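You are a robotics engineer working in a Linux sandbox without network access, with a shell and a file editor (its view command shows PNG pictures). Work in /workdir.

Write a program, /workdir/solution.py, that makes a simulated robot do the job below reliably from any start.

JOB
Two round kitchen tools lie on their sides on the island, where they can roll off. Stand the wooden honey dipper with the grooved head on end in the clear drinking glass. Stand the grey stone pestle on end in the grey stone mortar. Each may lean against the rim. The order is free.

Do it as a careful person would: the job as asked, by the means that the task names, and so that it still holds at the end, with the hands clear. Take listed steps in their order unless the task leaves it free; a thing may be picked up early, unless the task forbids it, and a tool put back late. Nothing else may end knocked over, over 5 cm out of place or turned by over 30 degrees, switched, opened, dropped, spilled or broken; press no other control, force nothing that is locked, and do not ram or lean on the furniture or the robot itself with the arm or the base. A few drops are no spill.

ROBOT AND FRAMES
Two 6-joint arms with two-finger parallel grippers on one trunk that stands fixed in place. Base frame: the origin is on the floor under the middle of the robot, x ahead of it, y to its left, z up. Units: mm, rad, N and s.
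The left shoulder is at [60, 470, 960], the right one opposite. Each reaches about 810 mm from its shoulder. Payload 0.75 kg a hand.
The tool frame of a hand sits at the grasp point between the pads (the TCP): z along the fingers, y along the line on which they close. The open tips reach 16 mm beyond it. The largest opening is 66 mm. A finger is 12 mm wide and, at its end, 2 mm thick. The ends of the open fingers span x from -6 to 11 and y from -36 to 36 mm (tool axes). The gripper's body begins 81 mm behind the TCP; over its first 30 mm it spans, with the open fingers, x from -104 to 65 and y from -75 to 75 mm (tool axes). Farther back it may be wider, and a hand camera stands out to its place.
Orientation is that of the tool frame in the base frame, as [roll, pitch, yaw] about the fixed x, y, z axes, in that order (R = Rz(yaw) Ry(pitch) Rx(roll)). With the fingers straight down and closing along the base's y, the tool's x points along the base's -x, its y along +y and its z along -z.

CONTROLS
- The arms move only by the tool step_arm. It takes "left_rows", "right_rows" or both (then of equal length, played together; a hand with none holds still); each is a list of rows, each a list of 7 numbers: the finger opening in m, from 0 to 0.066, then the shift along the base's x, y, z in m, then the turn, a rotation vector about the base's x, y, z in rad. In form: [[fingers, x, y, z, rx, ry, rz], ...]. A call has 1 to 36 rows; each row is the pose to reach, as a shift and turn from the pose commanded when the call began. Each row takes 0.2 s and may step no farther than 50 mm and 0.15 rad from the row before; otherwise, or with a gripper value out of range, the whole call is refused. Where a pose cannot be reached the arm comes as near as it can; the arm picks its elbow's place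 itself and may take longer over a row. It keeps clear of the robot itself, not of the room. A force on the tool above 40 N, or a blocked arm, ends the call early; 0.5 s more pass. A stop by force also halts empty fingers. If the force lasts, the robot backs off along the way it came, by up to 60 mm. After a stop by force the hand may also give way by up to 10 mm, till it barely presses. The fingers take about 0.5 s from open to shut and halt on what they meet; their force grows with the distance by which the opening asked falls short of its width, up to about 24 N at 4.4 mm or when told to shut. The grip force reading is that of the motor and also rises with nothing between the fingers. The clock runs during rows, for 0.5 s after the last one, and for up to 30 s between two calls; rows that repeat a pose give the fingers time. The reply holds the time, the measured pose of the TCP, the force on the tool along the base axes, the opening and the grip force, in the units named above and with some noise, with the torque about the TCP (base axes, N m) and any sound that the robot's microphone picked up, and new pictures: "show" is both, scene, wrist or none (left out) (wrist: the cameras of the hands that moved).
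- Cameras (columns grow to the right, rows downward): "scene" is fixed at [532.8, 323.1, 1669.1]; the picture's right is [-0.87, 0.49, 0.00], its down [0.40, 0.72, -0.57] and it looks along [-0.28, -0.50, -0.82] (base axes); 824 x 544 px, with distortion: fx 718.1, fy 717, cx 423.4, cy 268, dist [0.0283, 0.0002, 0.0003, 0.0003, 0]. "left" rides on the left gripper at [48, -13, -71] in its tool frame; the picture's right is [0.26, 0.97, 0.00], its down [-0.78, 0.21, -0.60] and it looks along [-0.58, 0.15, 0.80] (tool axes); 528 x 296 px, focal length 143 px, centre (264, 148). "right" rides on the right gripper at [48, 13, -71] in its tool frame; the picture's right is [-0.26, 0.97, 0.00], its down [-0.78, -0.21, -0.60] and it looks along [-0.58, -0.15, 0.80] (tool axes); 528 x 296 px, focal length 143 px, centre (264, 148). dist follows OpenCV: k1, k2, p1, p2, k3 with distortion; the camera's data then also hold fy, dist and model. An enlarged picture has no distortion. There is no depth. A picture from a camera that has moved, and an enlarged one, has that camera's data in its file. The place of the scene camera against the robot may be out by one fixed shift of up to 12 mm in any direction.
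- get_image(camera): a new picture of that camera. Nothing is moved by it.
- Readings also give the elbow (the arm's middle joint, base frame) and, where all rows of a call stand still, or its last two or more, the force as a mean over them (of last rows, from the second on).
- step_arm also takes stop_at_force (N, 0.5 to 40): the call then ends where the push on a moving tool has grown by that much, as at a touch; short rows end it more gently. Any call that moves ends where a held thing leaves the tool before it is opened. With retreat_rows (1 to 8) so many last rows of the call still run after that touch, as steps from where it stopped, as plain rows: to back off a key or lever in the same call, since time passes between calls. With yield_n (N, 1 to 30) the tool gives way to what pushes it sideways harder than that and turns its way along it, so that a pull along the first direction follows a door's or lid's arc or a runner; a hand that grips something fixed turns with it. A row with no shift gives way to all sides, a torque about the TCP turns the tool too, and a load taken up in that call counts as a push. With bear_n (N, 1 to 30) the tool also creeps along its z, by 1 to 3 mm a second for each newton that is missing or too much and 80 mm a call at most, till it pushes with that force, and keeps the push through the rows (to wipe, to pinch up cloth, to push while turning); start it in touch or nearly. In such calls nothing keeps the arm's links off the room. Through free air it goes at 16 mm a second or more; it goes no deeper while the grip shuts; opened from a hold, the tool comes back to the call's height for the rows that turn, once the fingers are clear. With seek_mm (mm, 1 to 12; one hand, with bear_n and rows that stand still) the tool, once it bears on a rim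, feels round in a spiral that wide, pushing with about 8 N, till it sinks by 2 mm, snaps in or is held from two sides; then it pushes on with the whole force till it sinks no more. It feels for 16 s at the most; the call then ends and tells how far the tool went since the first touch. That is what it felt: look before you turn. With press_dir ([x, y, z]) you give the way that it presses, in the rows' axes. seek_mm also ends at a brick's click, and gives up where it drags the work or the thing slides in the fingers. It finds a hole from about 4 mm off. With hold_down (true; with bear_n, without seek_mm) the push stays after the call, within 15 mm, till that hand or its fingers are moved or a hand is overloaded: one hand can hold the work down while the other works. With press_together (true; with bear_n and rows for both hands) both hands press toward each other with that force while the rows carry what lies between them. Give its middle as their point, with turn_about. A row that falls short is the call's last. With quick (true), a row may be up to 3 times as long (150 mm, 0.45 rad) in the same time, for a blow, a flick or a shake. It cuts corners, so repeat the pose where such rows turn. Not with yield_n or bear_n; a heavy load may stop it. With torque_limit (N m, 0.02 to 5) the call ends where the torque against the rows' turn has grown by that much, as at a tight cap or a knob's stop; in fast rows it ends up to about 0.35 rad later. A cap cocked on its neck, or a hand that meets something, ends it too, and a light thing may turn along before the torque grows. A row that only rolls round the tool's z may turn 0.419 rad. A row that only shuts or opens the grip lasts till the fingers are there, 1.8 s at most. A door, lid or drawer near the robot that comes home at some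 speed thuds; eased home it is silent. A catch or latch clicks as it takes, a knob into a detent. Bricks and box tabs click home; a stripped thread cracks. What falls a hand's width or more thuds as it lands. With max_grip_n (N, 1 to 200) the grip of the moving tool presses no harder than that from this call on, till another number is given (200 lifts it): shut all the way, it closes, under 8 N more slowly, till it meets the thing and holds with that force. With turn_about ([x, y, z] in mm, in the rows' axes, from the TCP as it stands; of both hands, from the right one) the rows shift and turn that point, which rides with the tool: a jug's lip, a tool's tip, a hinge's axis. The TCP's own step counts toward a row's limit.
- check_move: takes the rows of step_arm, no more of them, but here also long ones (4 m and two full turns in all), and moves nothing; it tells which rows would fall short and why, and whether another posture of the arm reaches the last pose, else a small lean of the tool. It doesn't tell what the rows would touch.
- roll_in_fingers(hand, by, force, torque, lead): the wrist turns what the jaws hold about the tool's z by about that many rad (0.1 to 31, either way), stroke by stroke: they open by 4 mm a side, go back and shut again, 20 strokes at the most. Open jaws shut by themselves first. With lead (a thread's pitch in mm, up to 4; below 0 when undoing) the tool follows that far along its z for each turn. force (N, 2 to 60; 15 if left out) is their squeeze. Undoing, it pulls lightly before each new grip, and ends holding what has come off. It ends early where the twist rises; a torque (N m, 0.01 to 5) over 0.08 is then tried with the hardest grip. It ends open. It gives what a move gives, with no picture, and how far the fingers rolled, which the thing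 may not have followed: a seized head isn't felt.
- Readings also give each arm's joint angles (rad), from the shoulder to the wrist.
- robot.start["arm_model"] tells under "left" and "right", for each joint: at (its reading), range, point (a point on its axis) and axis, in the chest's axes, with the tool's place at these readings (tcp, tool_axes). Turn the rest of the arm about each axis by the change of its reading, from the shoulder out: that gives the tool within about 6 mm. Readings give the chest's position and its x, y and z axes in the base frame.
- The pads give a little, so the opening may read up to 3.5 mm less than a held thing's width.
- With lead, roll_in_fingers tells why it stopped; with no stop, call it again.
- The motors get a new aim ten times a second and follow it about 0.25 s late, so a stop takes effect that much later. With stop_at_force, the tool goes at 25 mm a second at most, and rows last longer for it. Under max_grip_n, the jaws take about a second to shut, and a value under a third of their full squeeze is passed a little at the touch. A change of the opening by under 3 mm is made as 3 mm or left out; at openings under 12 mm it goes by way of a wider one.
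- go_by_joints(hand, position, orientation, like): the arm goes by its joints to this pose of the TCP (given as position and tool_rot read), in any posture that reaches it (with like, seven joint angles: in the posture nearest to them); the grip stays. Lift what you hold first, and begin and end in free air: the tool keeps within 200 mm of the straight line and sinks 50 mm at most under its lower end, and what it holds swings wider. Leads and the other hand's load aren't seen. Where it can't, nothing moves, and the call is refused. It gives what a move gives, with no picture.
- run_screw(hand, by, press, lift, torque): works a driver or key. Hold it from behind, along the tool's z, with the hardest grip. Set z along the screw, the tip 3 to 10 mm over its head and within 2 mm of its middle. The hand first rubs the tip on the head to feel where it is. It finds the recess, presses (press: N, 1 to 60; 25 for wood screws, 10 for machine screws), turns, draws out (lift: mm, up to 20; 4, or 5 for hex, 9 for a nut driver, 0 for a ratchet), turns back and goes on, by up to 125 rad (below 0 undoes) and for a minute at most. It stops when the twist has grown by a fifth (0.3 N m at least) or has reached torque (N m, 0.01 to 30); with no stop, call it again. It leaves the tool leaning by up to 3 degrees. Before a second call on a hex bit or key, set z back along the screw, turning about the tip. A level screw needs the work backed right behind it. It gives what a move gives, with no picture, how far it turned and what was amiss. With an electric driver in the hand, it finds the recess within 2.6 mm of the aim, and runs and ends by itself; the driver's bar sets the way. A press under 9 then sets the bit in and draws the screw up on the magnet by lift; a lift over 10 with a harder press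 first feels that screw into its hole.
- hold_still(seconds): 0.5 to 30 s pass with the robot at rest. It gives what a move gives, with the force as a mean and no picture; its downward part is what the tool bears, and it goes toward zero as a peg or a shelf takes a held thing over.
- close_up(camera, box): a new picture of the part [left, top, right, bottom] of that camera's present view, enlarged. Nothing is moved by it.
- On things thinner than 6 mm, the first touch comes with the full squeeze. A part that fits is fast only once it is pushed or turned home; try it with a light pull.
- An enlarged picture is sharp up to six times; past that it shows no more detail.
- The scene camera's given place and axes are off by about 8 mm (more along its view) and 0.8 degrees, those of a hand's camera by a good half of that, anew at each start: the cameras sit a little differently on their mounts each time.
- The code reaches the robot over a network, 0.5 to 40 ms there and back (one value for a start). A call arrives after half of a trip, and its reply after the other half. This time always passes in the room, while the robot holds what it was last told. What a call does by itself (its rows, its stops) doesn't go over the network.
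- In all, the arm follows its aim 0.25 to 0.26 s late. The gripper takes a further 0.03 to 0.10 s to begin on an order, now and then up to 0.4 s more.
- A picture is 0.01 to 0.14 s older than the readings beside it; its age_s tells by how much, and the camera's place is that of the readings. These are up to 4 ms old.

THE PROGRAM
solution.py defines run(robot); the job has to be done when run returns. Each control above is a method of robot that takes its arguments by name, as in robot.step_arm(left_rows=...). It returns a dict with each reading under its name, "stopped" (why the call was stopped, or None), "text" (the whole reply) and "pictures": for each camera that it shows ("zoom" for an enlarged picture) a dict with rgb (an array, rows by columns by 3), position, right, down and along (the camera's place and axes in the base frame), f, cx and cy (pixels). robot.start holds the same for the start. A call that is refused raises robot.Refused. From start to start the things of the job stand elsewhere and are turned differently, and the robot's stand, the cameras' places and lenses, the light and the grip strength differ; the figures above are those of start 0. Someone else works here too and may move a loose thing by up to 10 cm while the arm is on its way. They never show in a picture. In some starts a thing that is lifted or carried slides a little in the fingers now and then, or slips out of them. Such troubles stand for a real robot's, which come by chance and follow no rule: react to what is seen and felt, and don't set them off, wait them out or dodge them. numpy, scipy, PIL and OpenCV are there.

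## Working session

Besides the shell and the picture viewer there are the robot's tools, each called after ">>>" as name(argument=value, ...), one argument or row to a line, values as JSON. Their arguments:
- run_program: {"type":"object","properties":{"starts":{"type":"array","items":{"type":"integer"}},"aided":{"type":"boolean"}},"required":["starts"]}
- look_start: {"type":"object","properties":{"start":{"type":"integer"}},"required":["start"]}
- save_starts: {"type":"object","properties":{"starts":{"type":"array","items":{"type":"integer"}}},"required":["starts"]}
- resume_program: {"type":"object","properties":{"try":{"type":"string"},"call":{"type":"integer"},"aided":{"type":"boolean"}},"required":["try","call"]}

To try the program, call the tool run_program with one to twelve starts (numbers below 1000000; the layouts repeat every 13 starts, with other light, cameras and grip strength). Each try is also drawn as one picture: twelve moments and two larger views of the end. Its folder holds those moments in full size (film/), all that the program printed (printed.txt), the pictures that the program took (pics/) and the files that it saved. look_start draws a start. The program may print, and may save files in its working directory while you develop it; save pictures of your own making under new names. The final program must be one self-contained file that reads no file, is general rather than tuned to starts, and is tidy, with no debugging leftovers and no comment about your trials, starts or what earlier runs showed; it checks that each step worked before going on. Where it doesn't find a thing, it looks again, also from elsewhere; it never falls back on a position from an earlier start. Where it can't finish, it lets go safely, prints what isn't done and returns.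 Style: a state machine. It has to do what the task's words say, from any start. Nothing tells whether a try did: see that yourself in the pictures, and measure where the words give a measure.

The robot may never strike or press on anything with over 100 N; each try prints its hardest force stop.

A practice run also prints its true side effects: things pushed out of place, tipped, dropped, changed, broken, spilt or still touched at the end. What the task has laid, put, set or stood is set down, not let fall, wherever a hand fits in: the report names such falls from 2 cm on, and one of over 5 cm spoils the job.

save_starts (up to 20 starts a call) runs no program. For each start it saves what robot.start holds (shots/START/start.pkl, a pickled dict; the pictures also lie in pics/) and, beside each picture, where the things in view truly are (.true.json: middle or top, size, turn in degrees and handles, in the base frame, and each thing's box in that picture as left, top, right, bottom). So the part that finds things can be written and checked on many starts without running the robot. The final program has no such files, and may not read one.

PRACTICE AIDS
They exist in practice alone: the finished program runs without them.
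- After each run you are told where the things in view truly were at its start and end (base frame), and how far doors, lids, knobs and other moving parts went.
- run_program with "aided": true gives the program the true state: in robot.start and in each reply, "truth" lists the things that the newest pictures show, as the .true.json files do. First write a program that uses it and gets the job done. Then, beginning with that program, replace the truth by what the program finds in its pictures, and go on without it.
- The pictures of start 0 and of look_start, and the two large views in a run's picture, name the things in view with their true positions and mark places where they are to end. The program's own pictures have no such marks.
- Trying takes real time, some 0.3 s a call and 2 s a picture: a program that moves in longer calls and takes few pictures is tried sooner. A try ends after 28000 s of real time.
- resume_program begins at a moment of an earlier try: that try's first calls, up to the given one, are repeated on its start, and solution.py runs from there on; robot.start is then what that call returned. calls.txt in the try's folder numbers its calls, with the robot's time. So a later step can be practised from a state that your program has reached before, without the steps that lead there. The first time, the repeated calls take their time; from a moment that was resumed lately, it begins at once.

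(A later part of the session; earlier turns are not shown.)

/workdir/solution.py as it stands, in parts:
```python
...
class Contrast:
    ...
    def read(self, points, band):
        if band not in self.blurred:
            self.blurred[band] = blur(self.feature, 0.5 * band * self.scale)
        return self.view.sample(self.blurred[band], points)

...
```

```bash
cd /workdir && md5sum solution.py /tmp/solution_040.py && wc -l solution.py && python -c "import ast;ast.parse(open('solution.py').read());print('parses')" && grep -nE "open\(|truth|imwrite|pickle|np\.load|np\.save|sleep|start [0-9]|trial|debug|TODO" solution.py; sed -n 1,420p solution.py
```

```text
464122e96b4d935bd33b1c8241fc76f3  solution.py
464122e96b4d935bd33b1c8241fc76f3  /tmp/solution_040.py
1536 solution.py
parses
341:            trial = z + 0.5 * (leaders - z) + 0.7 * (rng.permutation(z) - rng.permutation(z))
342:            gained = merit(trial, band)
344:            z[better], merits[better] = trial[better], gained[better]
"""Stand the honey dipper in the glass and the pestle in the mortar, each head down.

A state machine (Job) takes one tool at a time:
survey -> choose -> approach -> aim -> straddle -> grasp -> draw_out -> lift -> carry -> line_up
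-> lower -> sound -> set_down -> release -> survey.
What the survey misses is looked for in search. A step that fails its check leads to recover, and with
a tool in the hand on to back_off. A tool that can't be stood from its grip is put back in lay_down.

Lengths are in mm and angles in rad; places are in the base frame unless said otherwise.
"""
from collections import Counter
from dataclasses import dataclass, replace
from functools import cached_property
from itertools import product

import cv2
import numpy as np
from scipy.spatial.transform import Rotation

TABLE = 900.0
UP = np.array([0.0, 0.0, 1.0])
PAD = np.array([3.0, 0.0, 0.0])
WIDEST = 66.0
RESTING_LEAN = 0.32


@dataclass(frozen=True)
class Pot:
    """A round vessel; heights are over the island's top."""
    name: str
    radius: float
    bore: float
    height: float
    floor: float
    clear: bool


@dataclass(frozen=True)
class Rod:
    """A round tool; its profile lists (distance from the head's tip, radius).

    grips: where to take it; gaps: how wide to open for its handle; each the easiest first.
    leans: how far from upright it may be brought into its pot, the best first."""
    name: str
    pot: Pot
    length: float
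    profile: tuple
    wooden: bool
    grips: tuple
    gaps: tuple
    leans: tuple

    def radius(self, s):
        return np.interp(s, *zip(*self.profile))

    @property
    def head(self):
        return max(self.profile, key=lambda ball: ball[1])

    def middle(self, line):
        return line.at(self.length / 2)

    def resting_depth(self, upright):
        """How far under the rim the head's middle is when the rod stands; upright is its axis' z."""
        s, radius = self.profile[0]
        return self.pot.height - self.pot.floor - radius - (self.head[0] - s) * upright

    def balls(self, line, count=7):
        """Rows of x, y, z, radius that fill the rod."""
        s = np.linspace(self.head[0] - 6, self.profile[-1][0], count)
        return np.column_stack([line.at(s), self.radius(s) + 2])


GLASS = Pot("glass", radius=39.5, bore=36.0, height=92.0, floor=11.0, clear=True)
MORTAR = Pot("mortar", radius=64.5, bore=51.0, height=90.0, floor=24.0, clear=False)
DIPPER = Rod("honey dipper", GLASS, 140.0, wooden=True, leans=(0.31,),
             grips=(112.0, 118.0, 102.0), gaps=(32.0, 23.0, 18.0),
             profile=((6.5, 6.5), (13.4, 10.3), (20.5, 11.7), (28.2, 10.2), (37.0, 6.5),
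                      (44.5, 3.3), (136.0, 4.2)))
PESTLE = Rod("pestle", MORTAR, 151.0, wooden=False, leans=(0.2, 0.32, 0.45, 0.58),
             grips=(100.0, 112.0, 86.0, 124.0), gaps=(66.0, 46.0, 39.0),
             profile=((17.5, 18.3), (24.0, 19.2), (78.0, 12.6), (139.0, 13.2)))
RODS = (PESTLE, DIPPER)


# ---------------------------------------------------------------- geometry

def unit(v):
    return v / np.linalg.norm(v, axis=-1, keepdims=True)


def dot(a, b):
    return np.sum(a * b, axis=-1, keepdims=True)


def vec(*parts):
    return np.stack(np.broadcast_arrays(*parts), axis=-1).astype(float)


def level(yaw):
    return vec(np.cos(yaw), np.sin(yaw), 0.0)


def flat(v):
    return v * [1.0, 1.0, 0.0]


def size(v):
    return np.linalg.norm(v, axis=-1)


def bearing(v):
    return np.arctan2(v[..., 1], v[..., 0])


def wrap(angle):
    return (angle + np.pi) % (2 * np.pi) - np.pi


def about(axis, angle):
    """Rotation matrices about the x (0), y (1) or z (2) axis."""
    i, j = (axis + 1) % 3, (axis + 2) % 3
    m = np.zeros(np.shape(angle) + (3, 3))
    m[..., axis, axis] = 1.0
    m[..., i, i] = m[..., j, j] = np.cos(angle)
    m[..., j, i] = np.sin(angle)
    m[..., i, j] = -np.sin(angle)
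    return m


def frame(first, second):
    """Axes as columns: along first, toward second, and across both."""
    second = unit(second - dot(second, first) * first)
    first = np.broadcast_to(first, second.shape)
    return np.stack([first, second, np.cross(first, second)], axis=-1)


def turned(rotvec):
    return Rotation.from_rotvec(rotvec).as_matrix()


def turn_between(start, end):
    return Rotation.from_matrix(end @ np.swapaxes(start, -1, -2)).as_rotvec()


def apply(rot, v):
    return np.einsum("...ij,...j->...i", rot, v)


@dataclass
class Line:
    """Where a rod is: the tip of its head, and the direction from there to the handle's end."""
    tip: np.ndarray
    axis: np.ndarray

    def at(self, s):
        return self.tip + np.asarray(s)[..., None] * self.axis

    def shifted(self, by):
        return Line(self.tip + by, self.axis)

    @property
    def lean(self):
        return np.arccos(self.axis[..., 2])

    @property
    def gripped_at(self):
        """For a line in tool axes: the distance from the head's tip to the pads."""
        return (PAD - self.tip) @ self.axis


@dataclass
class Pose:
    """A tool frame, or an array of them: the origin (the TCP) and the axes as columns."""
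    at: np.ndarray
    rot: np.ndarray

    def __getitem__(self, index):
        return Pose(self.at[index], self.rot[index])

    def to_base(self, points):
        origin = self.at if self.at.ndim == 1 else self.at[..., None, :]
        return points @ np.swapaxes(self.rot, -1, -2) + origin

    def carrying(self, line):
        return Line(self.at + apply(self.rot, line.tip), apply(self.rot, line.axis))

    def own(self, line):
        return Line((line.tip - self.at) @ self.rot, line.axis @ self.rot)

    def shifted(self, by):
        return Pose(self.at + by, self.rot)


def lying(rod, x, y, yaw, rise=0.0, pitch=0.0):
    """A rod resting on its head and its handle's end, middle at x, y, head toward yaw."""
    (s0, r0), (s1, r1) = rod.head, rod.profile[-1]
    slope = (r1 - r0) / (s1 - s0)
    axis = unit(vec(-np.cos(yaw), -np.sin(yaw), slope + pitch))
    middle = vec(x, y, TABLE + r0 + slope * (rod.length / 2 - s0) + rise)
    return Line(middle - axis * rod.length / 2, axis)


# ---------------------------------------------------------------- vision

MAP_STEP = 2.0
MAP_X = np.arange(170.0, 800.0, MAP_STEP)
MAP_Y = np.arange(-640.0, 600.0, MAP_STEP)
WORKED_X = (240.0, 720.0)
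# Shares of an outline that a picture has to bear out.
SEEN, PARTLY_SEEN, LIKELY, SURE, WHOLE = 0.55, 0.62, 0.7, 0.8, 0.86


def blur(image, sigma):
    return cv2.GaussianBlur(image, (0, 0), max(sigma, 0.3))


def ramp(value, low, high):
    return np.clip((value - low) / (high - low), 0.0, 1.0)


def disc(diameter):
    return cv2.getStructuringElement(cv2.MORPH_ELLIPSE, (int(diameter) | 1,) * 2)


def lookup(image, pixels, outside=np.nan):
    pixels = np.clip(pixels, -9, 9999).astype(np.float32)
    return cv2.remap(image, pixels, None, cv2.INTER_LINEAR, borderValue=(outside,) * 4)


class View:
    """One picture with its camera, which truly sits `shift` away from its given place."""

    def __init__(self, picture, shift=0.0):
        self.rgb = np.asarray(picture["rgb"], np.float32)
        self.eye = np.asarray(picture["position"], float) + shift
        self.axes = np.array([picture[k] for k in ("right", "down", "along")], float)
        self.focal = np.array([picture["f"], picture.get("fy", picture["f"])], float)
        self.centre = np.array([picture["cx"], picture["cy"]], float) - 0.5
        self.bulge = picture.get("dist", [0.0])[0]
        self.extent = np.array(self.rgb.shape[1::-1])

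    def project(self, points):
        local = (points - self.eye) @ self.axes.T
        slopes = local[..., :2] / np.maximum(local[..., 2:], 1.0)
        if self.bulge:
            slopes = slopes * (1 + self.bulge * dot(slopes, slopes))
        return slopes * self.focal + self.centre

    def shows(self, points):
        pixels = self.project(points)
        return ((pixels > 1) & (pixels < self.extent - 2)).all(axis=-1)

    def scale(self, point):
        """Pixels per mm at a point."""
        return self.focal[0] / max((point - self.eye) @ self.axes[2], 40.0)

    @property
    def usual_scale(self):
        """Pixels per mm on the island, roughly."""
        return self.focal[0] / (1.3 * (self.eye[2] - TABLE))

    def sample(self, image, points, outside=np.nan):
        return lookup(image, self.project(points), outside)

    def is_black(self, points):
        """Whether the picture is so dark there that its grain would pass for speckle."""
        return self.sample(self.light, points[None], outside=0.2).mean() < 0.2

    def from_above(self, image, height):
        """The image laid on the map grid, at a height over the island."""
        return self.sample(image, vec(MAP_X[:, None], MAP_Y, TABLE + height), outside=0.0)

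    @cached_property
    def balanced(self):
        """Colours relative to the white of the island's top."""
        pixels = self.rgb[::3, ::3].reshape(-1, 3)
        pale = pixels.min(axis=1)
        return self.rgb / np.maximum(np.median(pixels[pale >= np.percentile(pale, 82)], axis=0), 1)

    @cached_property
    def light(self):
        return self.balanced.mean(axis=2)

    @cached_property
    def colourful(self):
        smooth = blur(self.balanced, 0.8)
        return np.ptp(smooth, axis=2) / (smooth.max(axis=2) + smooth.min(axis=2) + 0.25)

    @cached_property
    def wood(self):
        r, g, b = cv2.split(blur(self.balanced, 0.5))
        hue = (g - b) / np.maximum(r - b, 0.01)
        return (np.sqrt(ramp((r - b) / (r + b + 0.25), 0.02, 0.36))
                * ramp(hue, 0.15, 0.35) * ramp(hue, 1.3, 1.0))

    def speckle(self, scale):
        """Grey texture as fine as the pestle's, running in all directions."""
        fine = max(0.55, 0.25 * scale)
        image = blur(np.log(self.light + 0.12), fine)
        image = image - blur(image, 3 * fine)
        gx, gy = np.gradient(image)
        xx, xy, yy = (blur(m, max(1.2, 0.7 * scale)) for m in (gx * gx, gx * gy, gy * gy))
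        least = (xx + yy) / 2 - np.sqrt(((xx - yy) / 2) ** 2 + xy ** 2)
        energy = np.sqrt(np.maximum(least, 0)) * fine
        grain = np.percentile(energy[self.light > 0.6], 25)
        full = max(np.percentile(energy, 97), 6 * grain, 0.006)
        rough = cv2.erode(blur(ramp(energy, 1.5 * grain, 0.7 * full), fine), disc(max(3, 2.2 * scale)))
        return rough * ramp(self.colourful, 0.22, 0.12)

    def signs_of(self, rod, scale):
        return self.wood if rod.wooden else self.speckle(scale)

    def dark_lines(self, scale):
        """Lines as thin as the glass's rim, darker than both their sides."""
        around = cv2.morphologyEx(blur(self.light, 0.5), cv2.MORPH_CLOSE, disc(max(5, 6 * scale)))
        return np.sqrt(ramp((around - blur(self.light, 0.5)) / (around + 0.1), 0.03, 0.5))


def optimise(quality, spread, bands, pull=0.004, crowd=160, rounds=22):
    """Differential evolution around zero, from wide to narrow bands.

    quality(offsets, band) gives rows of outline contrasts (NaN where unseen). Returns the best
    offsets and the share of their outline that the picture bears out."""
    rng = np.random.default_rng(0)
    spread = np.asarray(spread, float)

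    def merit(z, band):
        contrast = quality(z * spread, band)
        seen = np.isfinite(contrast).sum(axis=1) + 0.15 * contrast.shape[1]
        return np.nansum(np.tanh(2 * contrast), axis=1) / seen - pull * (z * z).sum(axis=1)

    z = rng.normal(size=(12 * crowd, len(spread)))
    z[0] = 0.0
    z = z[np.argsort(-merit(z, bands[0]))[:crowd]]
    for band in bands:
        z[crowd // 2:] += rng.normal(size=z[crowd // 2:].shape) * 0.08
        merits = merit(z, band)
        for _ in range(rounds):
            leaders = z[np.argsort(-merits)[rng.integers(crowd // 6, size=crowd)]]
            trial = z + 0.5 * (leaders - z) + 0.7 * (rng.permutation(z) - rng.permutation(z))
            gained = merit(trial, band)
            better = gained > merits
            z[better], merits[better] = trial[better], gained[better]
        order = np.argsort(-merits)
        z = z[order]
    best = z[:1] * spread
    contrast = quality(best, bands[-2])[0]
    return best[0], np.mean(contrast > 0.15) / (max(np.isfinite(contrast).mean(), 0.3) + 0.05)


class Contrast:
    """Reads how much more of a feature lies just inside an outline than just outside."""

    def __init__(self, view, feature, near):
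        self.view, self.feature, self.scale, self.blurred = view, feature, view.scale(near), {}

    def read(self, points, band):
        if band not in self.blurred:
            self.blurred[band] = blur(self.feature, 0.5 * band * self.scale)
        return self.view.sample(self.blurred[band], points)

    def across(self, points, normals, band, room=np.inf):
        step = max(band, 0.8 / self.scale)
        return (self.read(points - normals * np.minimum(step, room), band)
                - self.read(points + normals * step, band))

    def against_ground(self, points, normals, band):
        """The same, but unseen where something alike lies behind the outline."""
        behind = self.read(points + normals * 7, 2.0)
        return np.where(behind > 0.7, np.nan, self.across(points, normals, band))

    def ridge(self, points, normals, band):
        """The same for a thin line against both its sides."""
        sides = (self.read(points + normals * side * (2 * band + 3), band) for side in (-1, 1))
        return (self.read(points, band) - sum(sides) / 2) * max(1.0, band / 1.5)


def rod_outline(rod, line, eye):
    """Points of the rods' silhouettes, their outward normals, the radius at each, and which of
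    them lie in line with the head."""
    (first, _), (widest, radius), (last, _) = rod.profile[0], rod.head, rod.profile[-1]
    knots, shaft = np.linspace(first, widest + 10, 12), np.linspace(widest + 10, last, 21)
    round_head = np.pi + np.linspace(-1, 1, 22) * (1.9 if rod.wooden else 1.6)
    angle = np.concatenate([round_head, np.repeat([np.pi / 2, -np.pi / 2], 21), np.linspace(-1.25, 1.25, 10)])
    slant = size(np.cross(line.axis, unit(line.at(widest) - eye)))[:, None]
    outermost = np.argmax((slant * np.cos(round_head))[..., None] * knots + rod.radius(knots), axis=-1)
    s = np.hstack([knots[outermost], np.tile([*shaft, *shaft, *[last] * 10], (len(slant), 1))])
    centres = line.tip[:, None] + s[..., None] * line.axis[:, None]
    sight = unit(centres - eye)
    side = unit(np.cross(line.axis[:, None], sight))
    normals = np.cos(angle)[:, None] * np.cross(sight, side) + np.sin(angle)[:, None] * side
    radii = rod.radius(s)
    merged = (np.arange(len(angle)) >= 22) & (np.hypot((s - widest) * slant, radii) < radius)
    return centres + radii[..., None] * normals, normals, radii[..., None], merged


def fit_rod(view, rod, place, spread, hidden=None, widest=6.0):
    """Fits place(*offsets), a Line, to the rod's outline; hidden(points) masks what is covered."""
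    near = place(*np.zeros(len(spread))).at(rod.length * 0.6)
    contrast = Contrast(view, view.signs_of(rod, view.scale(near)), near)

    def quality(offsets, band):
        points, normals, radii, merged = rod_outline(rod, place(*offsets.T), view.eye)
        return np.where(merged if hidden is None else merged | hidden(points), np.nan,
                        contrast.across(points, normals, band, radii))

    bands = (widest, 2.0, 0.8) if rod.wooden else (widest, 3.0, 1.5)
    offsets, support = optimise(quality, spread, bands)
    return place(*offsets), support


def fit_lying(view, rod, line, spread, hidden=None):
    """Refines a lying rod; spread is for its place, yaw, height and pitch."""
    (x, y, _), yaw = rod.middle(line), bearing(-line.axis)
    fitted, support = fit_rod(view, rod, lambda dx, dy, dyaw, rise, pitch:
                              lying(rod, x + dx, y + dy, yaw + dyaw, rise, pitch),
                              (spread[0], *spread), hidden)
    return lying(rod, *rod.middle(fitted)[:2], bearing(-fitted.axis)), support
```

```bash
cd /workdir && ls
```

```text
build.sh
dev
m.png
mont.py
pics
runs
shots
solution.py
src
start0
t1.py
t10.py
t11.py
t12.py
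t13.py
t14.py
t15.py
t16.py
t17.py
t18.py
t19.py
t2.py
t20.py
t21.py
t22.py
t23.py
t24.py
t25.py
t26.py
t27.py
t28.py
t29.py
t3.py
t30.py
t31.py
t32.py
t33.py
t34.py
t35.py
t36.py
t37.py
t38.py
t39.py
t4.py
t40.py
t41.py
t42.py
t43.py
t44.py
t45.py
t46.py
t47.py
t48.py
t49.py
t5.py
t6.py
t7.py
t8.py
t9.py
```

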